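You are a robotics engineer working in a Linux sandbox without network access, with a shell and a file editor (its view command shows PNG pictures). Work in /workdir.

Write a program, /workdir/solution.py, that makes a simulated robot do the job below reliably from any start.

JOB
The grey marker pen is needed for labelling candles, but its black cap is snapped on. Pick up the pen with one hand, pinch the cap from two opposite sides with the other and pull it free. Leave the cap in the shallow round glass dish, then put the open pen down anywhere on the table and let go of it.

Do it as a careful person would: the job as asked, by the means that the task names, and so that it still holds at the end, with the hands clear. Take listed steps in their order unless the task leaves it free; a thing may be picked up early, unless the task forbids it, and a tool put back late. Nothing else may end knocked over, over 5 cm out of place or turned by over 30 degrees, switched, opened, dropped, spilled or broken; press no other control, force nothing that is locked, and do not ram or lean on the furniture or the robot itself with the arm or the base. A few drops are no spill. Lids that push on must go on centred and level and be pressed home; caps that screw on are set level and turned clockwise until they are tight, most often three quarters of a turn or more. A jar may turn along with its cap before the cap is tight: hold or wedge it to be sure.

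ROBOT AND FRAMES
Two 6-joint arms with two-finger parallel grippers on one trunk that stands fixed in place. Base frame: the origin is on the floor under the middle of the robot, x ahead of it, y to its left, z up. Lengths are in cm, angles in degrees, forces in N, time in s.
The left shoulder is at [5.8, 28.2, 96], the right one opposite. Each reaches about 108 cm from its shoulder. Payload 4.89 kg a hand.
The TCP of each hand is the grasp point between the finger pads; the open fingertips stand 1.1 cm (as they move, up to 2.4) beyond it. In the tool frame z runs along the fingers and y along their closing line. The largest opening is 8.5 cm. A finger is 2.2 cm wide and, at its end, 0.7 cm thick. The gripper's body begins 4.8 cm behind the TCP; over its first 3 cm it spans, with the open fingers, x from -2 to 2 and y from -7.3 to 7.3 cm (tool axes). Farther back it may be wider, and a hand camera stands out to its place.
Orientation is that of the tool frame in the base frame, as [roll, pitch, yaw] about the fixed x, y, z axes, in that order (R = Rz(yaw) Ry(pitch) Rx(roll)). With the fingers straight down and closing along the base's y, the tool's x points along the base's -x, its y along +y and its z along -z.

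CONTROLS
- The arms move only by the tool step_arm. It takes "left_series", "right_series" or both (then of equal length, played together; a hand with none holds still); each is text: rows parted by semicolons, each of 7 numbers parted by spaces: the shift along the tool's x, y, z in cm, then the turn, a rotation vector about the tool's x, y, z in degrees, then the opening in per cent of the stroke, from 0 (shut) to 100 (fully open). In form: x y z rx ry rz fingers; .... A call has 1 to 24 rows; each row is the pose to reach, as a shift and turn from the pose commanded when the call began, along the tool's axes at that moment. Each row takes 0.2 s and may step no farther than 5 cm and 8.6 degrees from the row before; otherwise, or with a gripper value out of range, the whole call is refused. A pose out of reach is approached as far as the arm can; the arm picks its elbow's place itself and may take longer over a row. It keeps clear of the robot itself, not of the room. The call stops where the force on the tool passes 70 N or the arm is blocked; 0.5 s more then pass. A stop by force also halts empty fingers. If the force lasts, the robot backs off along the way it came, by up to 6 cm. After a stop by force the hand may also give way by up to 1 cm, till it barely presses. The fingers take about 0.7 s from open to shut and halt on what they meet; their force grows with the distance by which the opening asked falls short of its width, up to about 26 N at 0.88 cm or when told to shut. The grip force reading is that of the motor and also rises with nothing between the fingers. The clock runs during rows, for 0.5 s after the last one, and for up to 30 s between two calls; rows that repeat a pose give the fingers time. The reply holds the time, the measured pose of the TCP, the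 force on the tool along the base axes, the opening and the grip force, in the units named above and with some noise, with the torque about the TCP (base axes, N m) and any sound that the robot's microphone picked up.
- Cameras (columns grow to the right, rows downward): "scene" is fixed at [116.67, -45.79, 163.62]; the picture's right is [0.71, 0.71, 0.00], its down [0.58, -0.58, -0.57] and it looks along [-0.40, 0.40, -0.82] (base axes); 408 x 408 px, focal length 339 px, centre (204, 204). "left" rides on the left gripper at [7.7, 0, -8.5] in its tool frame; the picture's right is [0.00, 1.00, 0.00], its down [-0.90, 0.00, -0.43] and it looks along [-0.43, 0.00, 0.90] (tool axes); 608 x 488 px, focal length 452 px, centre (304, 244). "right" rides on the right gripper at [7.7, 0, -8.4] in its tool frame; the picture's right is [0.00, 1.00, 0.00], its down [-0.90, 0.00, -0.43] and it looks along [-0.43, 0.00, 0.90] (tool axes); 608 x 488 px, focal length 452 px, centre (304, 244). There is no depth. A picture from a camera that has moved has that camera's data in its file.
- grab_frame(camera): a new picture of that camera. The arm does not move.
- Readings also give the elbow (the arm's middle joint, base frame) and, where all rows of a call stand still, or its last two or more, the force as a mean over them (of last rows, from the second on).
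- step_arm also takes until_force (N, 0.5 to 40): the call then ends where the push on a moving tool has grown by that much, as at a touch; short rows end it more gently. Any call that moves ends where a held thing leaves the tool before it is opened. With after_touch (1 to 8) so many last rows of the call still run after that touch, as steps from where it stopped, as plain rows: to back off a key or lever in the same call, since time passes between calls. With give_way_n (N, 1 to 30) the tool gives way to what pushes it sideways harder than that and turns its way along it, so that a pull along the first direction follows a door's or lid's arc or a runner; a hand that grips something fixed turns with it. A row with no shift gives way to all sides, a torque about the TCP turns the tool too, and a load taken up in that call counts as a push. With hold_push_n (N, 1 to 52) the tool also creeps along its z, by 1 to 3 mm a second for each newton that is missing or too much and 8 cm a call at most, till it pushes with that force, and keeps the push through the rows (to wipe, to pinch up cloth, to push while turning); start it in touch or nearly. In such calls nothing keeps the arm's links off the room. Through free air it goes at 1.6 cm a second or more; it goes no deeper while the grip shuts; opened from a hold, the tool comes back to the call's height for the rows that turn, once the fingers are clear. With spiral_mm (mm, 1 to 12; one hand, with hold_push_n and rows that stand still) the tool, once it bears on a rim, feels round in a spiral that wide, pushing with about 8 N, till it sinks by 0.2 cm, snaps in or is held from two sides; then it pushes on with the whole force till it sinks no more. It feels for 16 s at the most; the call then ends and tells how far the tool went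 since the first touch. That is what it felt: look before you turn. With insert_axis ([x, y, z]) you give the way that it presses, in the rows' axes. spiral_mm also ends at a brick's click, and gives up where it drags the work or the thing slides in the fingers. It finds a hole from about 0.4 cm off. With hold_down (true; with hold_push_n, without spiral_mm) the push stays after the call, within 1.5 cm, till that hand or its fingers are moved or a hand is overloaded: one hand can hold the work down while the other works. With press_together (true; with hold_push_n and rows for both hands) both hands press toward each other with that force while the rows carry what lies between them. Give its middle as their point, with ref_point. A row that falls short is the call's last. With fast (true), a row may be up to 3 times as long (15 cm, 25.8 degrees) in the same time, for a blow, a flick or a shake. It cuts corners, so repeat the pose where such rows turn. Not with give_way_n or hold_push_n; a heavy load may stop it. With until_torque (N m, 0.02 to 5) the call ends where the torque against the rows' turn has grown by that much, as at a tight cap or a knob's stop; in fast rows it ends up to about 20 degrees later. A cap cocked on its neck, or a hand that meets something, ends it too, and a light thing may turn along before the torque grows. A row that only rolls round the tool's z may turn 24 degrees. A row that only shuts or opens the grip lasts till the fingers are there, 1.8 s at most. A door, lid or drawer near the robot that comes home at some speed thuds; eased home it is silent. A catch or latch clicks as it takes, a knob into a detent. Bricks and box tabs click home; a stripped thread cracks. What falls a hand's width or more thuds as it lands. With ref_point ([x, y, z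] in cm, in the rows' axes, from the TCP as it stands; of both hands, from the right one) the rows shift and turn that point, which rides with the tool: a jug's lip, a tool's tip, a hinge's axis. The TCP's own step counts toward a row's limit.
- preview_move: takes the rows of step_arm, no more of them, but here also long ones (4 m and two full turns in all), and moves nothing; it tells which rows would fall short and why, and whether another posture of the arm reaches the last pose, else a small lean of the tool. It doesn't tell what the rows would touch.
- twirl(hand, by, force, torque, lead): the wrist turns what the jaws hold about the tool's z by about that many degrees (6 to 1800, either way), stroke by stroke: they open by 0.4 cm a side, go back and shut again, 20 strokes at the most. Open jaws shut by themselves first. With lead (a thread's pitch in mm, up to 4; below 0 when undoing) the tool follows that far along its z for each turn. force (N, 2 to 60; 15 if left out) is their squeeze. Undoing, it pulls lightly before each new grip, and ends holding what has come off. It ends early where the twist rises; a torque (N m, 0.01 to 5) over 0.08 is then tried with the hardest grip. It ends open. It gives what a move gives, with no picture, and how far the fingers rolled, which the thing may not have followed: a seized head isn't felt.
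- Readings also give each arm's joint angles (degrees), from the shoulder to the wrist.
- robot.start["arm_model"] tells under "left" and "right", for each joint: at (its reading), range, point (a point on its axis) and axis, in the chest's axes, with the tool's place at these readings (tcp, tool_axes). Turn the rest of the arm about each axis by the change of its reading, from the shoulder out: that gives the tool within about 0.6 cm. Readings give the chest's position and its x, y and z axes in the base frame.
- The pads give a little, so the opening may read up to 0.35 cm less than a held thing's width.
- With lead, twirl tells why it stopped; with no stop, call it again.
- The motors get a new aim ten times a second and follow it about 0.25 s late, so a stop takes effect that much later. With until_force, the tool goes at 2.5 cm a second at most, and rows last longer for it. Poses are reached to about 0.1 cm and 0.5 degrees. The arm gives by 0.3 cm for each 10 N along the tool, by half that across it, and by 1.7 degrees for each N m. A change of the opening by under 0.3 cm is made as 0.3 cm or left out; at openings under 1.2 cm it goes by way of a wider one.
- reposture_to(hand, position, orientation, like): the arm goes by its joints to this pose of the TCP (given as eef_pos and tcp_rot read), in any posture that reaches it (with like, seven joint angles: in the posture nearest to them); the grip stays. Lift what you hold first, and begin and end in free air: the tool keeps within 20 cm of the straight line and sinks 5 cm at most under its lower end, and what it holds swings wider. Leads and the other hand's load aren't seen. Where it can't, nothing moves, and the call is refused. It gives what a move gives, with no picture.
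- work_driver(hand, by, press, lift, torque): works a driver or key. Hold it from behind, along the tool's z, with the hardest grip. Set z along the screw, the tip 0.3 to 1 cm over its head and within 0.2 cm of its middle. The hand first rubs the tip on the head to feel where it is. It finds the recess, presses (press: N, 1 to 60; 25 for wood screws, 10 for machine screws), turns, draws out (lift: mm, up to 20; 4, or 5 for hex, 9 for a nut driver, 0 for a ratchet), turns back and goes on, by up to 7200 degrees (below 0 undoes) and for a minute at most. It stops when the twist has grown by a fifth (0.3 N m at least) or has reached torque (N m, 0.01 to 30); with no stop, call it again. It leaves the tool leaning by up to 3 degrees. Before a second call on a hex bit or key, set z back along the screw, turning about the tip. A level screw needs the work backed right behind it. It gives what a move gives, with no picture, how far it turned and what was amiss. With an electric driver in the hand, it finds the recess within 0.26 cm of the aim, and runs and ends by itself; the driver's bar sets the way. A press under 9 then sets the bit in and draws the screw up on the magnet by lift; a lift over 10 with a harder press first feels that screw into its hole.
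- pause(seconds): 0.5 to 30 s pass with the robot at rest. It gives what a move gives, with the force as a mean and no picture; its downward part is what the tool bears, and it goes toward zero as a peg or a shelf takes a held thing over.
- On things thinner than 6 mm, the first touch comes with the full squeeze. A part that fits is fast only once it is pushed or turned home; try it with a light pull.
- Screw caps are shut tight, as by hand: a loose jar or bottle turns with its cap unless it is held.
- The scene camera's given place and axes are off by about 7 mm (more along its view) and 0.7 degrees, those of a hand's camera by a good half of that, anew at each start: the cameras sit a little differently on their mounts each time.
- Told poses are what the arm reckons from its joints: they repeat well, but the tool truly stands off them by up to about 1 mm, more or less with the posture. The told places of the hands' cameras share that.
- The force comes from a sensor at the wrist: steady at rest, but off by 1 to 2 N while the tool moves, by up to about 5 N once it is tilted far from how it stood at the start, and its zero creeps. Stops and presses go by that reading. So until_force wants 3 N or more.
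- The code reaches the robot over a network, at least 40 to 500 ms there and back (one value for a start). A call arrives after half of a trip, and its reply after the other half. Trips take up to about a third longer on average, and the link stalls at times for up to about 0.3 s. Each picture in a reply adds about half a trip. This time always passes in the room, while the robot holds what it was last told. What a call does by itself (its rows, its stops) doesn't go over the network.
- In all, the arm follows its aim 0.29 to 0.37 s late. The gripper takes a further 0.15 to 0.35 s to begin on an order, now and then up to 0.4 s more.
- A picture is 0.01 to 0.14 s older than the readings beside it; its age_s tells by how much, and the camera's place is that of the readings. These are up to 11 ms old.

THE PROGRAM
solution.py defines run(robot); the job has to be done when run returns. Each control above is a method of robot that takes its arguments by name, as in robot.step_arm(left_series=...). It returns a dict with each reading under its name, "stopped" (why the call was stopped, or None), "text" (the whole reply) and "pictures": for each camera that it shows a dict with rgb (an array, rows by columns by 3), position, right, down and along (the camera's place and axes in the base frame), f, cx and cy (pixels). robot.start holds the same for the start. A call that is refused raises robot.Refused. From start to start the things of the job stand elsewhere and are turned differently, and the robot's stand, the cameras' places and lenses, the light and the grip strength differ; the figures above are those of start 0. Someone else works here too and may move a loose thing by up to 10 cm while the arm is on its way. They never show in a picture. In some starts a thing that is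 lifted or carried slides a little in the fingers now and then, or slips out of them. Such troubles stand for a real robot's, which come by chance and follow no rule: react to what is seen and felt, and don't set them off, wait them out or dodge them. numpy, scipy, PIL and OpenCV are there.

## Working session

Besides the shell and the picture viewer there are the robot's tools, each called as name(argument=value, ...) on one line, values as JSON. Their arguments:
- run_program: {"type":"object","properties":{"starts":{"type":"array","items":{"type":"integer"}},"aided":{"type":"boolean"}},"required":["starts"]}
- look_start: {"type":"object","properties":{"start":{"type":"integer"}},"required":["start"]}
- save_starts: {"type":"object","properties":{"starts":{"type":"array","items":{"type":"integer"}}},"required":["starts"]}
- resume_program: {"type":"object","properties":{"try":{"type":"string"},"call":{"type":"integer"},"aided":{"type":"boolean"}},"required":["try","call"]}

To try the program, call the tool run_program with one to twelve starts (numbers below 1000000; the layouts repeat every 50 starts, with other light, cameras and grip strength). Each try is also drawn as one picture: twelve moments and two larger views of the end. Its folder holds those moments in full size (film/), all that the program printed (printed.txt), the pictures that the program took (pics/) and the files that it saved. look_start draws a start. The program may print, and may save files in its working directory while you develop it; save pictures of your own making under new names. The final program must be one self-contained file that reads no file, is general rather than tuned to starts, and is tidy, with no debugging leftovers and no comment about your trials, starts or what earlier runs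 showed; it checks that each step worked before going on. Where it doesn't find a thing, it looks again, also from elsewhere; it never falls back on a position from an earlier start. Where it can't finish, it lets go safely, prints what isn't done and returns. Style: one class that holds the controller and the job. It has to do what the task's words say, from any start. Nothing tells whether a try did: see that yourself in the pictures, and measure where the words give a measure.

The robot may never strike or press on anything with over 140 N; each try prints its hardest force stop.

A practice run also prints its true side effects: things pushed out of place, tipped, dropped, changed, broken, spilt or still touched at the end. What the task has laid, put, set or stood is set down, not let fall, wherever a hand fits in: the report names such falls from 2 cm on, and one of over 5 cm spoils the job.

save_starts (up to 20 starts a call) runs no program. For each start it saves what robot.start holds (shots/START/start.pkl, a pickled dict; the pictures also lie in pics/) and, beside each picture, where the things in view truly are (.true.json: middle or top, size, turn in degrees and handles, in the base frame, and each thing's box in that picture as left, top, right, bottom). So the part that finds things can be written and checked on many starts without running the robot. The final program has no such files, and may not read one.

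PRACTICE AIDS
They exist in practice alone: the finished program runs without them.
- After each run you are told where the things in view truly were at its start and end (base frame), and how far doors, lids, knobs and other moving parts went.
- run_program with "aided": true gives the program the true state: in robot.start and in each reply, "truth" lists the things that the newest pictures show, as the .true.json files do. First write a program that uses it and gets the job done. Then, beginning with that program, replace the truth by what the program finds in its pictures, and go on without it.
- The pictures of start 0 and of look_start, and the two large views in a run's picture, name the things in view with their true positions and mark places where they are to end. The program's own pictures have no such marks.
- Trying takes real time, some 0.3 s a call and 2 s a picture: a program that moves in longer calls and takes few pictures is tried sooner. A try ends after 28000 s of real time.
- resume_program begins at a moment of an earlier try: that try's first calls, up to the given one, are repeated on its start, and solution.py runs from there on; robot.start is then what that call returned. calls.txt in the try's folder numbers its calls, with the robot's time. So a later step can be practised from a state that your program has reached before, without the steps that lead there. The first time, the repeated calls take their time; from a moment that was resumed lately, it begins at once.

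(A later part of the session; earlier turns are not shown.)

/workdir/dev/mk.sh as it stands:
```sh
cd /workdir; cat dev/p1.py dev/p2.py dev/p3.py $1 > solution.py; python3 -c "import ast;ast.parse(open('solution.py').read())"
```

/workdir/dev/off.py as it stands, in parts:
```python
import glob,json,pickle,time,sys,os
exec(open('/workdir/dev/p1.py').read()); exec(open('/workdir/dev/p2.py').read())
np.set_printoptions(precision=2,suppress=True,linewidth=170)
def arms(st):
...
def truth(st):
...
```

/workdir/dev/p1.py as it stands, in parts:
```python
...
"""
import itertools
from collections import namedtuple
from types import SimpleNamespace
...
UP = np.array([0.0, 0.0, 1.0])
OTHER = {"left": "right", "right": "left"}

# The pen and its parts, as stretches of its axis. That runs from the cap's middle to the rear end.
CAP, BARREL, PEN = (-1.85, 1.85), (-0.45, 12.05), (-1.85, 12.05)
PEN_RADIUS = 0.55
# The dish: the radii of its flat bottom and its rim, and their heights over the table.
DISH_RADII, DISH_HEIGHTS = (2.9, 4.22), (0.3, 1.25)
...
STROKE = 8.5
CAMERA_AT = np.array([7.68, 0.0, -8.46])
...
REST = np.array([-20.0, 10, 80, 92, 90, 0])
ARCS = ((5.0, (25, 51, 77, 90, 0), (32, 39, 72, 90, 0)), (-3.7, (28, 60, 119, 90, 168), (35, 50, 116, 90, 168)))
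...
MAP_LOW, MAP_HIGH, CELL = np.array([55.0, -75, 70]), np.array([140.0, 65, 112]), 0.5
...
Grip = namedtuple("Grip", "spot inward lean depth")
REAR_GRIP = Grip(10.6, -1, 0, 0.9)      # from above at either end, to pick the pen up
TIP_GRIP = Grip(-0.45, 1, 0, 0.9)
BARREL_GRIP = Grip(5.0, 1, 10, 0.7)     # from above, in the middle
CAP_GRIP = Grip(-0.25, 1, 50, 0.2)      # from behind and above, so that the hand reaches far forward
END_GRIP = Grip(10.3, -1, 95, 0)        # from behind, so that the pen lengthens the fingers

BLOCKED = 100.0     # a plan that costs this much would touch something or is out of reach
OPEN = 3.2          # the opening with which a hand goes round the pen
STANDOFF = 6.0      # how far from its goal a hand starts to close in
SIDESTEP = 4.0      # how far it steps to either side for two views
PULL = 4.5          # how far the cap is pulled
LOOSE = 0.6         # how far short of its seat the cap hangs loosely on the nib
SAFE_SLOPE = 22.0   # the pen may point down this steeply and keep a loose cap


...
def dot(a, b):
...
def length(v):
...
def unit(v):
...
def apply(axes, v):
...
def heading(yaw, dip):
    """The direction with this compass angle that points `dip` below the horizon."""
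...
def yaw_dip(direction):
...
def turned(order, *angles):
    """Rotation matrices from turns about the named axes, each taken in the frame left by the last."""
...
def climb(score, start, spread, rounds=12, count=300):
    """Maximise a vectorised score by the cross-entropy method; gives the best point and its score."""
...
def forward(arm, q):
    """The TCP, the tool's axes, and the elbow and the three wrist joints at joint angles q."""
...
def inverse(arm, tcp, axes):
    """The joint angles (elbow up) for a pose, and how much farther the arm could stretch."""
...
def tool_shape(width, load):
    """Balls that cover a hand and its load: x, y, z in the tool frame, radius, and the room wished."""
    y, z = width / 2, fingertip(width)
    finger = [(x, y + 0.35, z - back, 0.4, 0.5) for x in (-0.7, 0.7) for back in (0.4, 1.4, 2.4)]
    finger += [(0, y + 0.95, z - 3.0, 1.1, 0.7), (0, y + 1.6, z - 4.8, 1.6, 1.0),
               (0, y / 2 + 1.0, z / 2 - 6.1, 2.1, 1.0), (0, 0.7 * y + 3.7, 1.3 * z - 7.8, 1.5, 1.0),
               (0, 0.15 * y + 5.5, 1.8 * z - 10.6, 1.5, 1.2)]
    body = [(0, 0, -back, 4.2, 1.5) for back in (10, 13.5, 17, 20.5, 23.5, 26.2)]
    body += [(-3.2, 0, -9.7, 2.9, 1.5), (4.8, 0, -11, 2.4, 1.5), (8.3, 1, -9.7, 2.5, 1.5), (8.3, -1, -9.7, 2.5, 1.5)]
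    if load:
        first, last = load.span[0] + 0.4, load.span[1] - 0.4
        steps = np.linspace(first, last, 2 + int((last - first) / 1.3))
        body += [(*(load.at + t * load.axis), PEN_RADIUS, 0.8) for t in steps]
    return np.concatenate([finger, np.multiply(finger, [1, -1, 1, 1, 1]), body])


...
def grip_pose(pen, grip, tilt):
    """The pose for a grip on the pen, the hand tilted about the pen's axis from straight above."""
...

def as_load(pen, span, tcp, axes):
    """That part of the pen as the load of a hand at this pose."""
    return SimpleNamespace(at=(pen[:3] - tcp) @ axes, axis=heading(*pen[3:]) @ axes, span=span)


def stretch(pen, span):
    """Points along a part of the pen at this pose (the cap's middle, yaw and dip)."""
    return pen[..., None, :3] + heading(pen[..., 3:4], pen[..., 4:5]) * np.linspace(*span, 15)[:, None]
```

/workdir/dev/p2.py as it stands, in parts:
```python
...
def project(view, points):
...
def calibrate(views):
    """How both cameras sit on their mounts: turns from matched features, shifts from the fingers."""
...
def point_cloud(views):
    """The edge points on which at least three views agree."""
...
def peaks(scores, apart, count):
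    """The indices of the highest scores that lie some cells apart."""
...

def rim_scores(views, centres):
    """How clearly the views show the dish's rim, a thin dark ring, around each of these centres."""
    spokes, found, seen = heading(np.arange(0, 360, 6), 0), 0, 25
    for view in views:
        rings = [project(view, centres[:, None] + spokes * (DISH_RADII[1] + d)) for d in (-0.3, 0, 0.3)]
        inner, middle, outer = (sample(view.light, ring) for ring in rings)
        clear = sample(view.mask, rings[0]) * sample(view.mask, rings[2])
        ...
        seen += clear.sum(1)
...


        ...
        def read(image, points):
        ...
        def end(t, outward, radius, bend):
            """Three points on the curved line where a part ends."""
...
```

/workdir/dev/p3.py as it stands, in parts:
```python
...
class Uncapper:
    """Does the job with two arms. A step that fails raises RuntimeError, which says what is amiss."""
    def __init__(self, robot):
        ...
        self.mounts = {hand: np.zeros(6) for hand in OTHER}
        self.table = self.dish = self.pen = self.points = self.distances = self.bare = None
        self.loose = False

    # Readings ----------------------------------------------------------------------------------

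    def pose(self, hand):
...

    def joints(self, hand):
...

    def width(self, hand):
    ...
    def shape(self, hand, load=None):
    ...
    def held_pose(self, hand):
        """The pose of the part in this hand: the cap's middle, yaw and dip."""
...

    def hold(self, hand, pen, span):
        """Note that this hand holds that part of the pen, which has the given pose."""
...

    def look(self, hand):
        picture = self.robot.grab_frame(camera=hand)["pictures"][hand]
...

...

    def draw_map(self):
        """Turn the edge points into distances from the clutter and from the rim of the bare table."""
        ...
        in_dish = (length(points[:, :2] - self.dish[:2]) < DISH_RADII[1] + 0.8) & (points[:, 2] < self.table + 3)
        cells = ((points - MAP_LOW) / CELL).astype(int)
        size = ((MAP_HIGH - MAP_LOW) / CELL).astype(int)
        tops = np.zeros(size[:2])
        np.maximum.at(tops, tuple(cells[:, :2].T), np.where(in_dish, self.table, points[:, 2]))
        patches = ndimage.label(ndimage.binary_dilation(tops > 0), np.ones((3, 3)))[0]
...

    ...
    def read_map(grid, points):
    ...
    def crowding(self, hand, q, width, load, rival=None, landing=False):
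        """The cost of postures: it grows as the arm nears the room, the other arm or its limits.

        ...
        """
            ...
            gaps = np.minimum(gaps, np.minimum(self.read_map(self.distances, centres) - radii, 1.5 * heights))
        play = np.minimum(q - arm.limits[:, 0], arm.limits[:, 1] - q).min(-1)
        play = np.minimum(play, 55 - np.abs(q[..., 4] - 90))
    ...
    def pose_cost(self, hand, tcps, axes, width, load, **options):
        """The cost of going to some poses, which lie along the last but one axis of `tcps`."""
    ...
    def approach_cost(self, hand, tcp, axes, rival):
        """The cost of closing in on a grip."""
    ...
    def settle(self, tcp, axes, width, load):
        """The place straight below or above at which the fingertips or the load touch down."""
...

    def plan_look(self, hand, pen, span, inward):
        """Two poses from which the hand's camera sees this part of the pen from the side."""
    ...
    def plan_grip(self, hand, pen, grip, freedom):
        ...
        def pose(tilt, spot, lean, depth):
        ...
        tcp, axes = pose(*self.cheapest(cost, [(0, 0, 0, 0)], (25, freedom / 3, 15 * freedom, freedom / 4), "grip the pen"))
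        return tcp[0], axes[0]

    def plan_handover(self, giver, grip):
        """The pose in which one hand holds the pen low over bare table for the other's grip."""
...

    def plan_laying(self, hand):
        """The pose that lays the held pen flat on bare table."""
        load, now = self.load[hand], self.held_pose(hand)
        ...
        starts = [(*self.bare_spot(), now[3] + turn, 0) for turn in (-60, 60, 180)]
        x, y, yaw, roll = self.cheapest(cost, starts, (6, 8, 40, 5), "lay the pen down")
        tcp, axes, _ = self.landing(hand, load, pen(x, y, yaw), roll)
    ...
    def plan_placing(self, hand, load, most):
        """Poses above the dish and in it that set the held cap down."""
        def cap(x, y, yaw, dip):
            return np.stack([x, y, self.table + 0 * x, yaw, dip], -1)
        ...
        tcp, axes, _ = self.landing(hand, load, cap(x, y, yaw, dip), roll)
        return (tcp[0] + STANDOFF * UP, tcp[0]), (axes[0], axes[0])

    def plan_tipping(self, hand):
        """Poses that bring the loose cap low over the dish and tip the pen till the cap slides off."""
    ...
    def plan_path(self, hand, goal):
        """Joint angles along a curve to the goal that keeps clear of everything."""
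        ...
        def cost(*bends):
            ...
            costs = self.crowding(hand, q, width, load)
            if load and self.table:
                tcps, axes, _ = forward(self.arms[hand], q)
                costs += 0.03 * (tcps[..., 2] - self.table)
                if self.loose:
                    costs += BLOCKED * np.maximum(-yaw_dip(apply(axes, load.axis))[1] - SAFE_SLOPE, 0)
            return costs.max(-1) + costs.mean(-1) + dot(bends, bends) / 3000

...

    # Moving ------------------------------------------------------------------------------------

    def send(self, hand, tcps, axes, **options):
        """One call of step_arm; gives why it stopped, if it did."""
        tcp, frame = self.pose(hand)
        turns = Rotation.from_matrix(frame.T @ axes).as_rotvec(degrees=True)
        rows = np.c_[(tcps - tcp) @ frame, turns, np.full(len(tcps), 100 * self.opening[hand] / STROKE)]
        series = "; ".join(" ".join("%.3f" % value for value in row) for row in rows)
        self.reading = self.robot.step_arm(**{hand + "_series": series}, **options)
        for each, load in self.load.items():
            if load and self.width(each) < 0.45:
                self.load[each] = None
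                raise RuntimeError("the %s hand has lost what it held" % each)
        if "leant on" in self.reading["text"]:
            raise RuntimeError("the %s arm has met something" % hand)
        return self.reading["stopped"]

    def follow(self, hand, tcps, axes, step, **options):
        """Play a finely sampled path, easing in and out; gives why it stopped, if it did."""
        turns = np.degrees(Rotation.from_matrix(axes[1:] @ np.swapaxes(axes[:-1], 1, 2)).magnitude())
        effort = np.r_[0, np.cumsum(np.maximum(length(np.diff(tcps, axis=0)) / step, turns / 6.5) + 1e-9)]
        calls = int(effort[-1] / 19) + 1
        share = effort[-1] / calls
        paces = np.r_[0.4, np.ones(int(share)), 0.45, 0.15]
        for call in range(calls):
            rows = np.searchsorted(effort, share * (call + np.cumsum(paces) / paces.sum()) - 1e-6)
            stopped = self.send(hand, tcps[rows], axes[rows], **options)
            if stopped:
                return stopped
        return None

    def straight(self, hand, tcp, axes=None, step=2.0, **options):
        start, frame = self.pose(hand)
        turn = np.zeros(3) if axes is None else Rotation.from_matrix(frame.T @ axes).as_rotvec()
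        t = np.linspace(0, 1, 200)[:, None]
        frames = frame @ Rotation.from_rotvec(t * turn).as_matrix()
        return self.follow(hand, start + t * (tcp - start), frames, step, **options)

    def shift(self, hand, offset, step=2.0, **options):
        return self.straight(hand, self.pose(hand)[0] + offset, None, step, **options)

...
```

View /tmp/m.png

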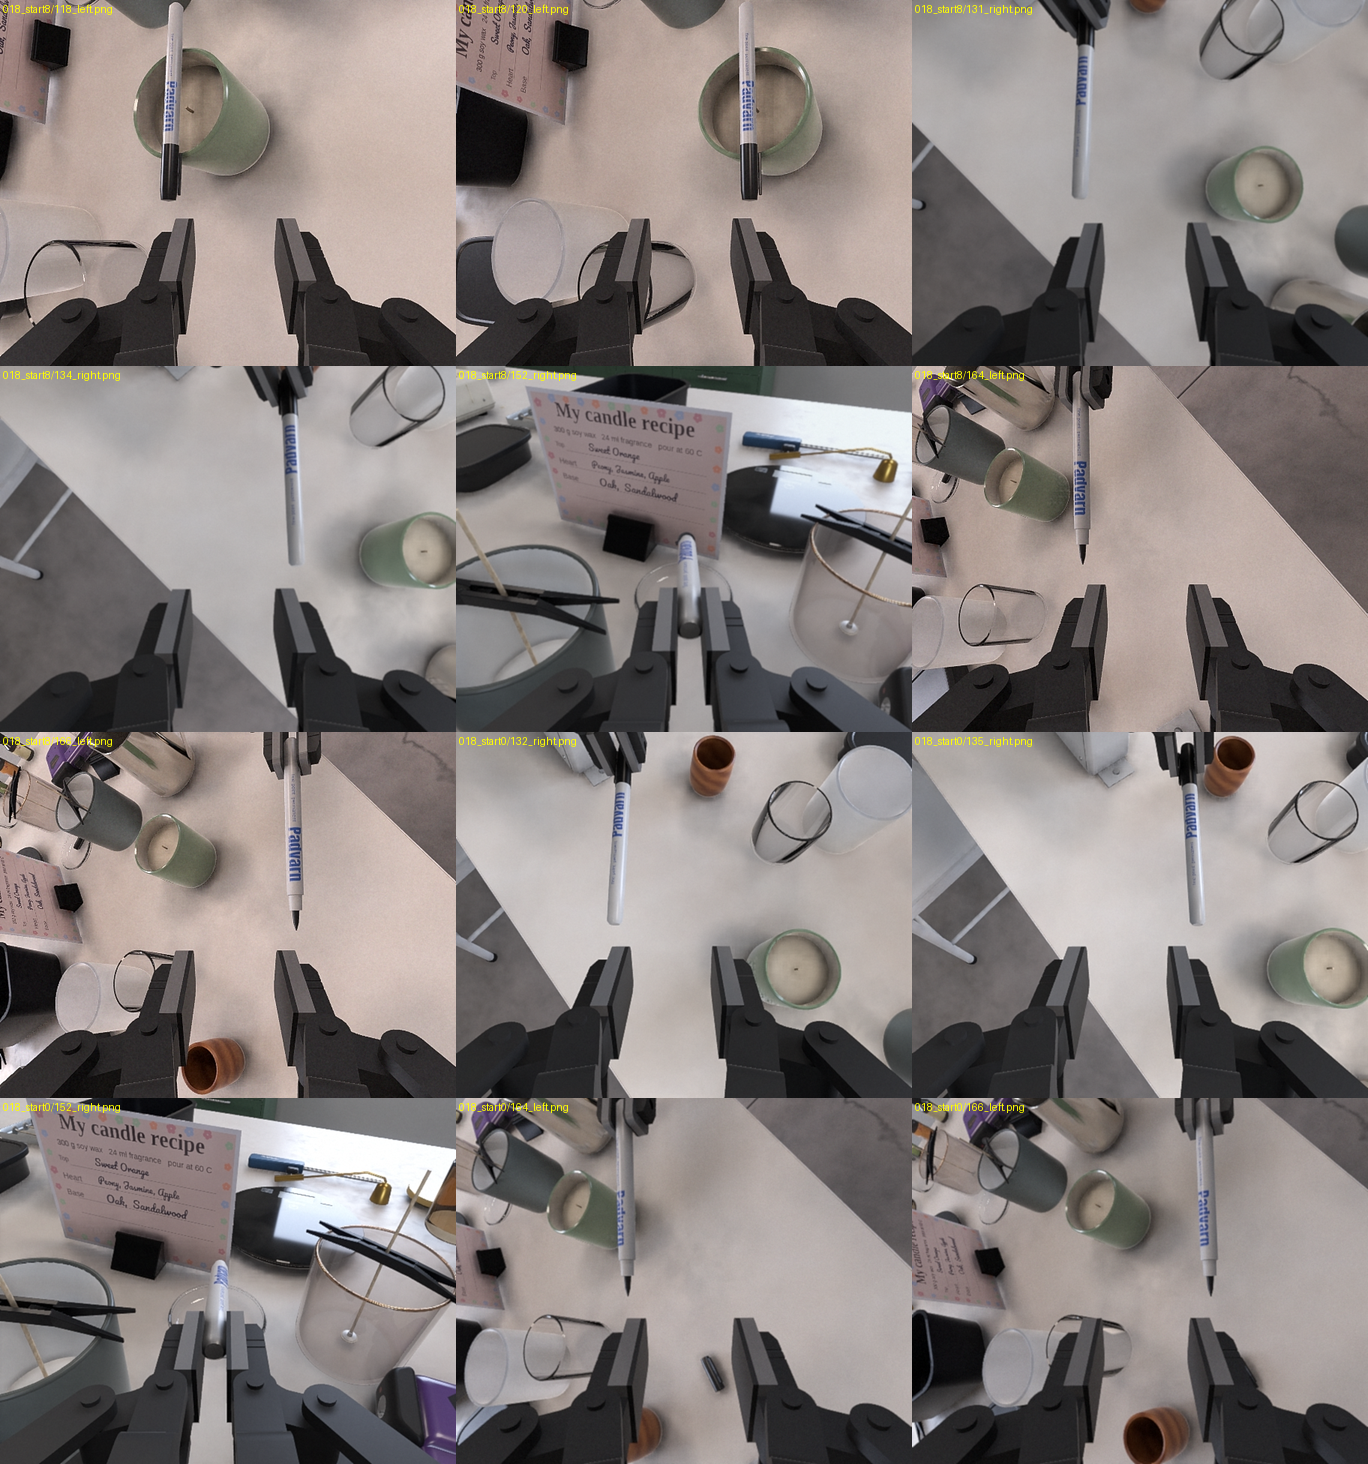

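```bash
cd /workdir; cp dev/p3.py /tmp/p3_b.py; python3 - <<'E'
s=open('dev/p1.py').read()
old=s[s.index("# The pen and its parts"):s.index("# The dish:")]
s=s.replace(old,'''# The pen and its parts, as stretches of its axis. That runs from the middle of the seated cap to the
# rear end. HUNG is the open pen with its cap hanging loosely on the nib.
CAP, BARREL, PEN, HUNG = (-1.85, 1.85), (-0.45, 12.05), (-1.85, 12.05), (-2.45, 12.05)
NAMES = {CAP: "the cap", BARREL: "the open pen", PEN: "the pen", HUNG: "the pen"}
PEN_RADIUS = 0.55
''')
old=s[s.index("REAR_GRIP ="):s.index("\n\n# ---")]
s=s.replace(old,'''TIP_GRIP = Grip(-0.45, 1, 0, 0.9)
FRONT_GRIP = Grip(3.4, 1, 30, 0.7)
MIDDLE_GRIP = Grip(6.6, 1, 0, 0.7)
REAR_GRIP = Grip(10.6, -1, 0, 0.9)
CAP_GRIP = Grip(-0.25, 1, 50, 0.2)      # slanted, so that the hand reaches far forward with the cap
END_GRIP = Grip(10.2, -1, 95, 0)        # from behind, so that the pen lengthens the fingers

BLOCKED = 100.0     # a plan that costs this much would touch something or is out of reach
OPEN = 3.2          # the opening with which a hand goes round the pen
STANDOFF = 6.0      # how far from its goal a hand starts to close in
PULL = 4.5          # how far the cap is pulled
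SAFE_SLOPE = 22.0   # the pen may point down this steeply and keep a loose cap
''')
old=s[s.index("def as_load"):s.index("def stretch")]
s=s.replace(old,'''def as_load(pen, span, grip, tcp, axes):
    """That part of the pen as the load of a hand at this pose."""
    return SimpleNamespace(at=(pen[:3] - tcp) @ axes, axis=heading(*pen[3:]) @ axes, span=span, grip=grip)


''')
open('dev/p1.py','w').write(s)

s=open('dev/p3.py').read()
def rep(a,b,new):
    global s
    i=s.index(a); j=s.index(b,i); s=s[:i]+new+s[j:]
rep("        self.table = self.dish","    # Readings",'''        self.table = self.dish = self.points = self.distances = self.bare = None
        self.lying = {}
        self.surveys = 0
        self.steps = [("the cap is not pulled off", self.uncap), ("the cap is not in the dish", self.deliver_cap),
                      ("the open pen is not put down", self.put_pen_down)]

''')
rep("    def hold(self","    def look(self",'''    def hold(self, hand, pen, span, grip):
        """Note that this hand holds that part of the pen, which has the given pose."""
        self.load[hand] = as_load(pen, span, grip, *self.pose(hand))

    def holder(self, *spans):
        return next((hand for hand, load in self.load.items() if load and load.span in spans), None)

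    def holds(self, hand, grip):
        """Whether the hand holds its load with about this grip."""
        now = self.load[hand] and self.load[hand].grip
        return bool(now) and abs(now.spot - grip.spot) < 1.5 and abs(now.lean - grip.lean) < 45

''')
rep("    def draw_map","        cells = ((points",'''    def draw_map(self, pen, span):
        """Turn the edge points, less the dish and this part of the pen, into two maps of distances.

        One tells how far the clutter is, the other how far the bare table goes on.
        """
        halo = np.where(self.points[:, 2] > pen[2] - 0.3, 3.0, 1.7)
        points = self.points = self.points[cKDTree(stretch(pen, span)).query(self.points)[0] > halo]
        in_dish = (length(points[:, :2] - self.dish[:2]) < DISH_RADII[1] + 0.8) & (points[:, 2] < self.table + 3)
        points[in_dish, 2] = self.table
''')
s=s.replace("np.where(in_dish, self.table, points[:, 2]))","points[:, 2])")
s=s.replace('''        play = np.minimum(q - arm.limits''','''        play = np.minimum(q - arm.limits''')
rep("    def plan_look","    def plan_handover",'''    def spilling(self, hand, axes):
        """The cost of pointing the pen down so steeply that a loose cap might slide off."""
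        if self.holder(HUNG) != hand:
            return np.zeros(axes.shape[:-2])
        return BLOCKED * np.maximum(-yaw_dip(axes @ self.load[hand].axis)[1] - SAFE_SLOPE, 0)

    def plan_look(self, hand, pen, span, inward):
        """Two poses from which the hand's camera has a free view of a stretch, one from either side."""
        others, radii, _ = self.shape(OTHER[hand])
        points, sides = stretch(pen, span)[::2], np.array([1, -1])
        offsets = others - points[:, None]

        def poses(tilt, fan, lean, back, yaw):
            turn = np.stack([0 * yaw] * 3 + [yaw, 0 * yaw], -1)
            grip = Grip(span[inward < 0] + 3 * inward, inward, lean[:, None], -back[:, None])
            tcps, axes = grip_pose((pen + turn)[:, None], grip, tilt[:, None] - fan[:, None] * sides)
            return tcps + 2.5 * axes[..., 1] * sides[:, None], axes

        def cost(tilt, fan, lean, back, yaw):
            tcps, axes = poses(tilt, fan, lean, back, yaw)
            sights = (tcps + axes @ CAMERA_AT)[:, :, None] - points
            ahead = np.clip(np.einsum("nvpk,pbk->nvpb", unit(sights), offsets), 0, None)
            hidden = (dot(offsets, offsets) - ahead ** 2 < (radii + 0.3) ** 2).any(-1)
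            lines = points[:, None] + sights[..., None, :] * np.linspace(0.15, 0.7, 8)[:, None]
            hidden |= self.read_map(self.distances, lines).min(-1) < 0.3
            awkward = (tilt / 40) ** 2 + ((fan - 20) / 7) ** 2 + (yaw / 12) ** 2
            awkward += np.hypot(1, (lean - 35) / 8) + np.hypot(1, (back - 9) / 2) + self.spilling(hand, axes).max(-1)
            return self.pose_cost(hand, tcps, axes, OPEN, self.load[hand]) + 10 * hidden.mean((1, 2)) + awkward

        starts = [(0, 20, 35, 9, 0), (0, 15, 75, 25, 0)]
        tcps, axes = poses(*self.cheapest(cost, starts, (30, 5, 12, 4, 8), "look closely"))
        return zip(tcps[0], axes[0])

    def plan_grip(self, hand, pen, wish, freedom):
        """A grip and its pose; `freedom` scales how far the grip may depart from the wished one."""
        rival = self.shape(OTHER[hand])

        def choice(tilt, spot, lean, depth):
            grip = Grip(wish.spot + spot, wish.inward, wish.lean + lean, wish.depth + depth)
            tcp, axes = grip_pose(pen, grip, tilt)
            return grip, tcp, axes, np.maximum(self.settle(tcp, axes, 1.0, None) - tcp + 0.1 * UP, 0)

        def cost(tilt, spot, lean, depth):
            _, tcp, axes, lift = choice(tilt, spot, lean, depth)
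            departure = (spot / 0.35) ** 2 + (lean / 15) ** 2 + ((depth - lift[:, 2]) / 0.25) ** 2
            return self.approach_cost(hand, tcp + lift, axes, rival) + (tilt / 40) ** 2 + departure / freedom ** 2

        spread = (25, freedom / 3, 15 * freedom, freedom / 4)
        grip, tcp, axes, lift = choice(*self.cheapest(cost, [(0, 0, 0, 0)], spread, "take hold")[:, 0])
        return grip, tcp + lift, axes

''')
s=s.replace('''                if self.loose:
                    costs += BLOCKED * np.maximum(-yaw_dip(apply(axes, load.axis))[1] - SAFE_SLOPE, 0)
''','').replace('''            if load and self.table:
''','''            if load:
''').replace("costs += 0.03 * (tcps[..., 2] - self.table)","costs += 0.03 * (tcps[..., 2] - self.table) + self.spilling(hand, axes)")
s=s.replace('''    def plan_laying(self, hand):
        """The pose that lays the held pen flat on bare table."""''','''    def plan_laying(self, hand):
        """The pose that lays the hand's load flat on bare table."""''')
s=s.replace('"lay the pen down")','"lay " + NAMES[load.span] + " down")')
s=s.replace('''        """Poses above the dish and in it that set the held cap down."""
''','''        """The pose that sets the held cap down in the dish."""
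''').replace("        return (tcp[0] + STANDOFF * UP, tcp[0]), (axes[0], axes[0])\n","        return tcp[0], axes[0]\n")
s=s[:s.index("    # Moving ---")]+'''    # Moving ------------------------------------------------------------------------------------

    def send(self, hand, tcps, axes, **options):
        """One call of step_arm through these poses; notes and raises the loss of a load."""
        tcp, frame = self.pose(hand)
        turns = Rotation.from_matrix(frame.T @ axes).as_rotvec(degrees=True)
        rows = np.c_[(tcps - tcp) @ frame, turns, np.full(len(tcps), 100 * self.opening[hand] / STROKE)]
        series = "; ".join(" ".join("%.3f" % value for value in row) for row in rows)
        self.reading = self.robot.step_arm(**{hand + "_series": series}, **options)
        for each, load in self.load.items():
            if load and self.width(each) < 0.45:
                x, y, _, yaw, _ = self.held_pose(each)
                self.lying[BARREL if load.span == HUNG else load.span] = np.r_[x, y, self.table + PEN_RADIUS, yaw, 0]
                self.load[each] = None
                raise RuntimeError("%s has slipped from the %s hand" % (NAMES[load.span], each))

    def follow(self, hand, tcps, axes, step, **options):
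        """Play a finely sampled path, easing in and out; gives whether an awaited touch ended it."""
        turns = np.degrees(Rotation.from_matrix(axes[1:] @ np.swapaxes(axes[:-1], 1, 2)).magnitude())
        effort = np.r_[0, np.cumsum(np.maximum(length(np.diff(tcps, axis=0)) / step, turns / 6.5) + 1e-9)]
        calls = int(effort[-1] / 19) + 1
        share = effort[-1] / calls
        paces = np.r_[0.4, np.ones(int(share)), 0.45, 0.15]
        for call in range(calls):
            rows = np.searchsorted(effort, share * (call + np.cumsum(paces) / paces.sum()) - 1e-6)
            self.send(hand, tcps[rows], axes[rows], **options)
            stopped, leant = self.reading["stopped"], "leant on" in self.reading["text"]
            if stopped and options and not leant:
                return True
            misses = length(tcps - self.pose(hand)[0])
            if stopped or leant or misses[rows[-1]] > 1.5:
                rows = np.searchsorted(effort, effort[misses.argmin()] - np.arange(0.5, 3, 0.5))
                self.send(hand, tcps[rows], axes[rows])
                raise RuntimeError("the %s arm was held up" % hand)
        return False

    def straight(self, hand, tcp, axes=None, step=2.0, **options):
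        start, frame = self.pose(hand)
        turn = np.zeros(3) if axes is None else Rotation.from_matrix(frame.T @ axes).as_rotvec()
        t = np.linspace(0, 1, 200)[:, None]
        frames = frame @ Rotation.from_rotvec(t * turn).as_matrix()
        return self.follow(hand, start + t * (tcp - start), frames, step, **options)

    def shift(self, hand, offset, step=2.0):
        self.straight(hand, self.pose(hand)[0] + offset, None, step)

    def swing(self, hand, q):
        """Move through free air to these joint angles."""
        tcps, axes, _ = forward(self.arms[hand], self.plan_path(hand, q))
        self.follow(hand, tcps, axes, 1.6 if self.holder(HUNG) == hand else 3.5)

    def travel(self, hand, tcp, axes):
        self.swing(hand, inverse(self.arms[hand], tcp, axes)[0])

    def fingers(self, hand, opening):
        self.opening[hand] = opening
        tcp, axes = self.pose(hand)
        self.send(hand, tcp[None], axes[None])

    def let_go(self, hand, away=None):
        """Open a little, so that what was held settles between the fingers, then wider, and leave."""
        self.load[hand] = None
        self.fingers(hand, self.width(hand) + 0.7)
        self.fingers(hand, 2.6)
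        self.shift(hand, STANDOFF * (-self.pose(hand)[1][:, 2] if away is None else away))

    # Looking -----------------------------------------------------------------------------------

    def sweep(self, hand):
        """Pictures of the table along both arcs, from other places at each survey."""
        views, phase = [], (0, 0.4, -0.4)[self.surveys % 3]
        self.fingers(hand, STROKE)
        for step, *postures in ARCS:
            for k in range(-5, 6):
                self.swing(hand, np.r_[(k + phase) * step, postures[k % 2]] * [1, 1, 1, 1, 1, self.arms[hand].side])
                views.append(self.look(hand))
        self.swing(hand, REST)
        return views

    def survey(self, span):
        """Search the table for the dish and a part of the pen; with two empty hands, also map it."""
        for hand in OTHER:
            self.swing(hand, REST)
        views = [view for hand in OTHER if not self.load[hand] for view in self.sweep(hand)]
        self.surveys += 1
        if not any(self.load.values()):
            self.mounts = calibrate(views)
            self.points = point_cloud(views)
            self.table = table_height(self.points)
        dish, score = find_rim(views, (70, -60), (135, 50), self.table + DISH_HEIGHTS[1], 0.2)
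        if score < 0.4:
            raise RuntimeError("the dish is not to be seen")
        self.dish, self.table = dish, (self.table + dish[2] - DISH_HEIGHTS[1]) / 2
        pen, score = find_part(views, (66, -55), (126, 50), self.table + np.arange(0.5, 14, 0.6), span)
        if score < 0.6:
            raise RuntimeError(NAMES[span] + " is not to be seen")
        self.lying[span] = pen
        self.draw_map(pen, span)

    def look_closely(self, hand, pen, span, inward):
        if not self.load[hand]:
            self.fingers(hand, OPEN)
        views = []
        for tcp, axes in self.plan_look(hand, pen, span, inward):
            self.travel(hand, tcp, axes)
            views.append(self.look(hand))
        return views

    def inspect_lying(self, hand, span, inward):
        """Measure a lying part from near by, following it if it lies a little way off."""
        for _ in range(3):
            expected = self.lying.pop(span)
            views = self.look_closely(hand, expected, span, inward)
            pen, score = fit_pen(views, expected, span, 0.7, UP)
            if score < 0.68:
                heights = np.arange(self.table + 0.5, expected[2] + 2, 0.6)
                pen, score = find_part(views, expected[:2] - 22, expected[:2] + 22, heights, span)
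            if score < 0.62:
                break
            self.lying[span] = pen
            if length(stretch(pen, span) - stretch(expected, span)).max() < 3:
                return pen
        raise RuntimeError(NAMES[span] + " is not where it was")

    def inspect_held(self, giver, inward):
        """Measure how the pen sits in one hand, with the other hand's camera."""
        load, expected = self.load[giver], self.held_pose(giver)
        views = self.look_closely(OTHER[giver], expected, load.span, inward)
        for spread in (0.6, 2.0):
            pen, score = fit_pen(views, expected, load.span, spread, self.pose(giver)[1][:, 1])
            if score > 0.65:
                self.hold(giver, pen, load.span, load.grip)
                return pen
        raise RuntimeError("the pen is not to be seen in the %s hand" % giver)

    def inspect_dish(self, hand):
        """Measure the dish's place, following it if it has been moved; gives the last views."""
        for _ in range(3):
            x, y, z = self.dish
            bearing = yaw_dip(self.dish - self.arms[hand].base)[0]
            views = self.look_closely(hand, np.r_[self.dish, bearing, 0], (-4, 4), 1)
            dish, score = find_rim(views, (x - 17, y - 17), (x + 17, y + 17), z, 0)
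            if score < 0.33:
                break
            self.dish = dish
            if length(dish - (x, y, z)) < 2:
                return views
        raise RuntimeError("the dish is not to be seen")

    def confirm_dish(self, hand):
        """A last glance before the cap goes down."""
        view = self.look(hand)
        if climb(lambda centres: rim_scores([view], centres), self.dish, (0.2, 0.2, 0), 4, 100)[1] < 0.15:
            raise RuntimeError("the dish is not where it was")

    # Handling ----------------------------------------------------------------------------------

    def pinch(self, hand, tcp, axes):
        """Close in on a grip from the standoff and shut the fingers; withdraws if that fails."""
        self.straight(hand, tcp - 3 * axes[:, 2], axes)
        self.straight(hand, tcp, axes, 0.5, until_force=5)
        if length(self.pose(hand)[0] - tcp) < 0.6:
            self.fingers(hand, 0)
            if 0.6 < self.width(hand) < 1.7:
                return
        self.fingers(hand, OPEN)
        self.straight(hand, tcp - STANDOFF * axes[:, 2], axes)
        raise RuntimeError("the %s hand has missed its grip" % hand)

    def pick(self, hand, span, wish):
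        pen = self.inspect_lying(hand, span, wish.inward)
        grip, tcp, axes = self.plan_grip(hand, pen, wish, 1.0)
        self.travel(hand, tcp - STANDOFF * axes[:, 2], axes)
        view = self.look(hand)
        seen, score = fit_pen([view], pen, span, 0.4, UP)
        if score < 0.5 or length(project(view, stretch(seen, span)) - project(view, stretch(pen, span))).mean() > 25:
            raise RuntimeError(NAMES[span] + " has been moved")
        self.pinch(hand, tcp, axes)
        self.hold(hand, self.lying.pop(span), span, grip)
        self.shift(hand, 5 * UP, 1.0)

    def fetch(self, span, options):
        """Pick a part up with the first of these hands and grips that gets at it."""
        if span not in self.lying:
            self.survey(span)
        for hand, wish in options:
            try:
                self.plan_grip(hand, self.lying[span], wish, 1.0)
            except RuntimeError:
                continue
            if self.load[hand]:
                self.pass_on(hand, self.clear_grip(self.load[hand].grip))
            elif not self.load[OTHER[hand]]:
                self.swing(OTHER[hand], REST)
            self.pick(hand, span, wish)
            return
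        del self.lying[span]
        raise RuntimeError(NAMES[span] + " is out of reach")

    def present(self, giver, wish):
        """Hold the pen out for the other hand's grip; gives the pen's pose, and that hand's."""
        self.travel(giver, *self.plan_handover(giver, wish))
        pen = self.inspect_held(giver, wish.inward)
        return pen, *self.plan_grip(OTHER[giver], pen, wish, 0.1)[1:]

    def join(self, giver, wish):
        """Grip the pen with the other hand too."""
        taker = OTHER[giver]
        pen, tcp, axes = self.present(giver, wish)
        self.travel(taker, tcp - STANDOFF * axes[:, 2], axes)
        self.pinch(taker, tcp, axes)
        self.hold(taker, pen, self.load[giver].span, wish)

    def pass_on(self, giver, wish):
        self.join(giver, wish)
        self.let_go(giver)
        self.swing(giver, REST)

    @staticmethod
    def clear_grip(*taken):
        """A grip on the barrel that is clear of these."""
        return next(grip for grip in (MIDDLE_GRIP, FRONT_GRIP, REAR_GRIP)
                    if all(abs(grip.spot - other.spot) > 3 for other in taken))

    def regrip(self, hand, wish):
        """Pass the pen to and fro till this hand holds it with this grip."""
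        while not self.holds(hand, wish):
            holder = self.holder(PEN, HUNG, BARREL)
            now = self.load[holder].grip
            if holder == hand:
                self.pass_on(holder, self.clear_grip(now, wish))
            else:
                self.pass_on(holder, wish if abs(now.spot - wish.spot) > 3 else FRONT_GRIP)

    def set_down(self, hand, tcp, axes):
        """Lower the load from the standoff above this pose till it touches, and let go."""
        self.straight(hand, tcp + UP, axes, 1.5)
        touched = self.straight(hand, tcp - 0.8 * UP, axes, 0.25, until_force=3)
        if not touched:
            self.straight(hand, tcp + STANDOFF * UP, axes)
            raise RuntimeError("there is nothing under the %s hand" % hand)
        self.shift(hand, 0.1 * UP)
        self.lying[self.load[hand].span] = self.held_pose(hand)
        self.let_go(hand, UP)

    def lay(self, hand):
        tcp, axes = self.plan_laying(hand)
        self.travel(hand, tcp + STANDOFF * UP, axes)
        self.set_down(hand, tcp, axes)

    def reaches_dish(self, hand, load):
        try:
            self.plan_placing(hand, load, 14)
        except RuntimeError:
            return False
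        return True

    def place_cap(self, hand):
        self.inspect_dish(hand)
        tcp, axes = self.plan_placing(hand, self.load[hand], 20)
        self.travel(hand, tcp + STANDOFF * UP, axes)
        self.confirm_dish(hand)
        self.set_down(hand, tcp, axes)

    def hang_cap(self, hand):
        """Slide the cap back over the nib till it meets its seat, draw it off the seat and let go."""
        holder = OTHER[hand]
        if length(self.held_pose(hand)[:3] - self.held_pose(holder)[:3]) > PULL + 1:
            pen, tcp, axes = self.present(holder, self.load[hand].grip)
            self.travel(hand, tcp - PULL * heading(*pen[3:]), axes)
        pen = self.held_pose(holder)
        seat, axes = self.pose(hand)[0] + pen[:3] - self.held_pose(hand)[:3], turned("ZY", *pen[3:])
        for k in range(14):
            aim = seat + 0.26 * np.sqrt(k) * axes[:, 1:] @ heading(137.5 * k, 0)[:2]
            self.straight(hand, aim - 3.2 * axes[:, 0], None, 0.8)
            touched = self.straight(hand, aim + 0.6 * axes[:, 0], None, 0.2, until_force=4)
            contact = self.pose(hand)[0]
            if touched and (aim - contact) @ axes[:, 0] < 0.5:
                self.straight(hand, contact - 1.7 * axes[:, 0], None, 0.4)
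                self.straight(hand, aim - (PEN[0] - HUNG[0]) * axes[:, 0], None, 0.4)
                self.load[holder].span = HUNG
                self.let_go(hand)
                self.swing(hand, REST)
                return
            self.straight(hand, aim - 3.2 * axes[:, 0], None, 0.8)
        self.straight(hand, seat - (PULL + 2) * axes[:, 0])
        raise RuntimeError("the cap does not go over the nib")

    def tip_cap(self):
        """Carry the loose cap to the dish on the nib, and let it slide off onto the bottom."""
        self.regrip("right", END_GRIP)
        self.inspect_dish("right")
        tcps, axes = self.plan_tipping("right")
        self.travel("right", tcps[0], axes[0])
        self.confirm_dish("right")
        for tcp, frame in zip(tcps[1:], axes[1:]):
            self.straight("right", tcp, frame, 0.8)
        self.load["right"].span = BARREL
        self.shift("right", 3 * heading(*self.held_pose("right")[3:]), 0.6)
        self.shift("right", STANDOFF * UP)

    # The job -----------------------------------------------------------------------------------

    def uncap(self):
        """Pick the pen up, pinch the cap with the other hand and pull it free.

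        For a dish within the fingers' reach the right hand gets the cap, else the pen's rear end.
        """
        if not self.holder(PEN) and PEN not in self.lying:
            self.survey(PEN)
        level = np.zeros(5)
        near = self.reaches_dish("right", as_load(level, CAP, CAP_GRIP, *grip_pose(level, CAP_GRIP, 0)))
        first, second, other = (REAR_GRIP, CAP_GRIP, TIP_GRIP) if near else (TIP_GRIP, END_GRIP, REAR_GRIP)
        if not self.holder(PEN):
            self.fetch(PEN, [("left", first), ("right", other), ("left", other), ("right", first)])
        self.regrip("left", first)
        self.join("left", second)
        hand = "right" if near else "left"
        self.shift(hand, -PULL * heading(*self.held_pose(hand)[3:]), 0.4)
        self.load[hand].span, self.load[OTHER[hand]].span = CAP, BARREL

    def fetch_barrel(self):
        if not self.holder(BARREL):
            grips = (MIDDLE_GRIP, MIDDLE_GRIP._replace(inward=-1), REAR_GRIP)
            self.fetch(BARREL, [(hand, grip) for hand in OTHER if not self.load[hand] for grip in grips])

    def in_dish(self, cap):
        return length(stretch(cap, CAP)[:, :2] - self.dish[:2]).max() < DISH_RADII[1] and cap[2] < self.table + 2

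    def deliver_cap(self):
        """Leave the cap in the dish. One beyond the fingers' reach gets it from the tip of the pen."""
        if not self.holder(CAP, HUNG):
            if CAP not in self.lying:
                self.survey(CAP)
                if self.in_dish(self.lying[CAP]):
                    return
            hands = sorted(OTHER, key=lambda hand: (bool(self.load[hand]), hand == "left"))
            self.fetch(CAP, [(hand, grip) for hand in hands for grip in (CAP_GRIP, CAP_GRIP._replace(spot=0.25, inward=-1))])
        hand = self.holder(CAP)
        if hand and self.reaches_dish(hand, self.load[hand]):
            self.place_cap(hand)
        else:
            if hand:
                self.fetch_barrel()
                self.hang_cap(hand)
            hand = "right"
            self.tip_cap()
        self.lying.pop(CAP, None)
        views = self.inspect_dish(hand)
        cap, score = find_part(views, self.dish[:2] - 7, self.dish[:2] + 7, self.table + np.array([0.7, 1.3]), CAP)
        if score < 0.55 or not self.in_dish(cap):
            raise RuntimeError("the cap is not to be seen in the dish")

    def put_pen_down(self):
        """Lay the open pen on the table and see that it stays there."""
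        self.fetch_barrel()
        hand = self.holder(BARREL)
        if self.holds(hand, END_GRIP):
            self.pass_on(hand, MIDDLE_GRIP)
            hand = OTHER[hand]
        self.swing(OTHER[hand], REST)
        inward = self.load[hand].grip.inward
        self.lay(hand)
        if self.inspect_lying(hand, BARREL, inward)[2] > self.table + 1.5:
            raise RuntimeError("the open pen does not lie on the table")
        self.swing(hand, REST)

    def regroup(self):
        """After a setback, leave the pen to one hand and get both hands into free air."""
        if all(load and load.span != CAP for load in self.load.values()):
            self.let_go("right")
        for hand, load in self.load.items():
            if self.crowding(hand, self.joints(hand), self.width(hand), load) >= BLOCKED:
                self.shift(hand, 2 * UP - 4 * self.pose(hand)[1][:, 2], 1.0)

    def give_up(self):
        """Lay down what is held, withdraw, and say what is not done."""
        for hand in OTHER:
            with contextlib.suppress(RuntimeError, self.robot.Refused):
                if self.load[hand]:
                    self.lay(hand)
                self.swing(hand, REST)
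        print("Not done: " + "; ".join(lack for lack, _ in self.steps) + ".")

    def work(self):
        """Take the steps in turn; after a setback, take the step again from how things then are."""
        setbacks = 0
        while self.steps and setbacks < 14 and self.surveys < 6:
            try:
                self.steps[0][1]()
                self.steps.pop(0)
            except (RuntimeError, self.robot.Refused) as setback:
                print("Setback: %s." % setback)
                setbacks += 1
                with contextlib.suppress(RuntimeError, self.robot.Refused):
                    self.regroup()
        if self.steps:
            self.give_up()


def run(robot):
    Uncapper(robot).work()
'''
open('dev/p3.py','w').write(s)
s=open('dev/p1.py').read().replace("import itertools\n","import contextlib\nimport itertools\n"); open('dev/p1.py','w').write(s)
s=open('dev/p2.py').read()
s=s.replace('''def rim_scores(''','''def table_height(points):
    """The lowest height at which many of the points lie."""
    counts, heights = np.histogram(points[:, 2], np.arange(MAP_LOW[2], MAP_HIGH[2], 0.2))
    counts = ndimage.gaussian_filter1d(counts, 1.5)
    return heights[min(index for index, in peaks(counts - counts.max() / 2, 2, 9))]


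def rim_scores(''')
open('dev/p2.py','w').write(s)
E
cat > dev/sim.py <<'E'
exec(open('/workdir/dev/off.py').read()); exec(open('/workdir/dev/p3.py').read())
class Fake:
    """kinematic stand-in: plays rows exactly"""
    class Refused(Exception): pass
    def __init__(s,st):
        s.start=pickle.load(open(f'/workdir/shots/{st%50}/start.pkl','rb')); s.r=dict(s.start); s.A=arms(st); s.log=[]
    def step_arm(s,**k):
        h='left' if 'left_series' in k else 'right'; rows=np.array([[float(x) for x in r.split()] for r in k[h+'_series'].split(';')])
        assert len(rows)<=24,len(rows)
        p=np.array(s.r[h+'_eef_pos']); R=Rotation.from_euler('xyz',s.r[h+'_tcp_rot'],degrees=True).as_matrix()
        P=p+rows[:,:3]@R.T; Rs=R@Rotation.from_rotvec(rows[:,3:6],degrees=True).as_matrix()
        assert length(np.diff(np.r_[[p],P],axis=0)).max()<5
        Q=np.r_[[R],Rs]; assert np.degrees(Rotation.from_matrix(Q[1:]@Q[:-1].transpose(0,2,1)).magnitude()).max()<8.6
        q,sl=inverse(s.A[h],P,Rs); s.log+=[(h,x) for x in q]
        s.r=dict(s.r); s.r[h+'_eef_pos']=P[-1]; s.r[h+'_tcp_rot']=Rotation.from_matrix(Rs[-1]).as_euler('xyz',degrees=True)
        s.r[h+'_joint angles']=np.insert(q[-1],2,0); s.r[h+'_gripper_width']=max(1.0,rows[-1,6]*.085); s.r['text']=''; s.r['stopped']='touch' if k.get('until_force') in (3,4) else None
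        return s.r
def offline(run):
    st=int(run.split('start')[1]); m,P=pickle.load(open(f'/workdir/dev/c_{run}.pkl','rb')); T=truth(st)
    u=Uncapper(Fake(st)); u.points=P; u.table=76.; u.dish=T['glass dish']+[0,0,.55]; u.lying[PEN]=np.r_[T['marker pen']+[0,5.8,0],-90,0]; u.draw_map(u.lying[PEN],PEN); u.T=T
    u.swing('left',REST); u.swing('right',REST)
    return u
def verbose():
    global fit_pen,find_rim,find_part,project
    ch=Uncapper.cheapest
    def cheapest(cost,starts,spread,what,most=BLOCKED):
        t=time.time(); c=ch(cost,starts,spread,what,1e9); v=cost(*c)[0]
        if len(c)<12 or v>12: print('  ',what,c[:,0] if len(c)<12 else '','cost %.2f'%v,'%.1fs'%(time.time()-t),flush=True)
        if v>=most: raise RuntimeError(what)
        return c
    Uncapper.cheapest=staticmethod(cheapest)
    Uncapper.look=lambda s,h:None; Uncapper.confirm_dish=lambda s,h:None
    fit_pen=lambda v,p,s,sp,n:(p,1); project=lambda v,p:p
    find_rim=lambda v,lo,hi,z,d:(np.r_[(np.array(lo)+hi)/2,z],1)
    find_part=lambda v,lo,hi,z,sp:(np.r_[(np.array(lo)+hi)/2,z[0],0,0],1)
E
cat > /tmp/t9.py <<'E'
exec(open('dev/sim.py').read()); verbose()
for run in sys.argv[1:]:
    u=offline(run); print(run,u.lying,u.dish)
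    try:
        for _,f in u.steps: f()
    except RuntimeError as e: print('FAIL',e)
E
(python3 /tmp/t9.py 013_start13 012_start1 > /tmp/o1 2>&1 &  python3 /tmp/t9.py 011_start15 012_start8 > /tmp/o2 2>&1; wait); cat /tmp/o1 /tmp/o2
```

```text
013_start13 {(-1.85, 12.05): array([ 92.,   8.,  85., -90.,   0.])} [105.   -24.9   77.25]
   set the cap in the dish [104.16 -26.45 -37.84  32.48  13.82] cost 9.18 1.2s
   take hold [-19.45   0.15  -1.82  -0.02] cost 2.54 0.3s
   look closely [-42.41  18.1   28.     8.99  -6.8 ] cost 4.78 0.6s
   take hold [-19.35   0.15  -1.28  -0.02] cost 2.14 0.3s
   pass the pen [  78.13   22.12   79.57 -377.39   -0.24  -30.59    2.56] cost 5.56 2.5s
   look closely [12.72 19.61 40.62  9.1   0.98] cost 5.27 0.7s
   take hold [11.06 -0.   -0.   -0.  ] cost 0.57 0.3s
   set the cap in the dish [104.16 -26.45 -37.73  32.43  13.79] cost 8.74 1.5s
   look closely [ 9.21 14.79 35.12  9.45  6.23] cost 5.40 0.7s
   set the cap in the dish [105.67 -26.57  29.9   33.8  -25.67] cost 9.76 1.4s
   look closely [ 9.35 14.77 34.65  9.44  6.03] cost 4.25 0.7s
   lay the open pen down [ 80.35  26.4  -86.98  -0.  ] cost 1.60 1.1s
   look closely [-13.86  19.27  33.85   8.97  -1.49] cost 2.53 0.6s
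012_start1 {(-1.85, 12.05): array([102.,   8.,  85., -90.,   0.])} [117.8   -1.2   77.25]
   set the cap in the dish [106.72  -3.08  67.91  43.7  -69.79] cost 423.29 1.4s
   take hold [26.62 -0.26  6.92 -0.07] cost 4.04 0.3s
   look closely [31.12 19.05 35.43  9.06  1.37] cost 3.34 0.7s
   take hold [26.88 -0.26  7.09 -0.07] cost 3.72 0.3s
   pass the pen [  95.34   24.73   93.54 -124.43   -6.63   22.55   -8.14] cost 7.28 2.4s
   look closely [-10.76  19.9   42.24   9.07   1.47] cost 3.93 0.7s
   take hold [-9.24  0.   -0.1   0.  ] cost 0.74 0.3s
   set the cap in the dish [ 97.61   8.65   7.9    5.34 -22.56] cost 779.51 1.3s
   look closely [-18.37   9.91  72.65  33.48  -6.1 ] cost 21.34 0.7s
   tip the cap into the dish [118.08  -1.02  10.06  10.88   9.32  33.35   1.34] cost 14.84 1.8s
   look closely [-15.83  17.07  44.22  15.62   4.48] cost 6.73 0.8s
   pass the pen [  93.99   26.14   94.56 -122.75   -5.23   11.52    6.83] cost 9.44 2.3s
   look closely [30.97 16.56 23.23  8.73  5.47] cost 5.13 0.7s
   take hold [10.67 -0.    0.06 -0.  ] cost 0.92 0.3s
   lay the open pen down [ 90.68  26.34 -92.07   0.  ] cost 1.13 1.1s
   look closely [14.03 19.57 33.37  9.02  0.78] cost 2.48 0.6s
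011_start15 {(-1.85, 12.05): array([102.,   8.,  85., -90.,   0.])} [115.   -24.9   77.25]
   set the cap in the dish [113.52 -24.35  37.41   6.27 -29.46] cost 7.93 1.4s
   take hold [-43.53   0.09  -4.93  -0.03] cost 3.88 0.3s
   look closely [-54.77  17.9   24.34   9.28  -9.95] cost 6.54 0.6s
   take hold [-43.71   0.09  -4.58  -0.03] cost 3.37 0.4s
   pass the pen [ 89.5   16.46  79.17  45.81  -0.83 -28.2    0.63] cost 6.39 2.4s
   look closely [ 5.07 19.6  35.98  9.16  0.13] cost 4.91 0.6s
   take hold [ 8.61 -0.    0.02 -0.  ] cost 0.68 0.4s
   set the cap in the dish [113.52 -24.34  36.43   5.89 -28.46] cost 7.41 1.6s
   look closely [ 0.46 17.61 37.07  9.67  7.28] cost 3.40 0.7s
   set the cap in the dish [113.52 -24.34  36.44   5.87 -28.42] cost 7.29 1.3s
   look closely [ 0.43 17.6  36.78  9.61  7.21] cost 3.31 0.6s
   lay the open pen down [89.75 18.1  90.    0.  ] cost 1.65 1.0s
   look closely [15.82 19.52 33.64  9.05  1.68] cost 2.53 0.6s
012_start8 {(-1.85, 12.05): array([102.,   3.,  85., -90.,   0.])} [122.1  -25.    77.25]
   set the cap in the dish [114.27 -28.96 -45.99  41.5   77.7 ] cost 172.84 1.3s
   take hold [28.28 -0.31 12.06 -0.15] cost 5.41 0.3s
   look closely [32.82 18.99 35.55  9.09  1.4 ] cost 3.44 0.6s
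   take hold [28.45 -0.31 12.2  -0.15] cost 5.06 0.3s
   pass the pen [  95.41   18.28   93.58 -124.62   -7.15   27.14   -7.57] cost 7.32 2.3s
   look closely [-9.17 19.76 37.16  9.04 -0.6 ] cost 3.57 0.8s
   take hold [-8.67  0.   -0.09 -0.  ] cost 0.80 0.3s
   set the cap in the dish [ 94.57  -4.49 -41.08 -48.15 -27.16] cost 1694.89 1.4s
   look closely [-5.18 16.09 72.48 30.44 17.9 ] cost 19.47 0.9s
   tip the cap into the dish [122.58 -24.92  22.86   0.05   8.1   28.63   0.11] cost 3.56 1.7s
   look closely [ 1.36 18.51 46.07 14.91 11.46] cost 8.07 0.8s
   pass the pen [  93.34   20.61   94.32 -120.87   -5.79   10.46    7.54] cost 9.64 2.2s
   look closely [30.1  17.   25.41  8.76  5.48] cost 4.82 0.6s
   take hold [11.78 -0.    0.06 -0.  ] cost 0.95 0.3s
   lay the open pen down [ 90.69  21.77 -91.91   0.  ] cost 1.14 1.0s
   look closely [13.83 19.58 33.09  9.05  0.7 ] cost 2.51 0.6s
```

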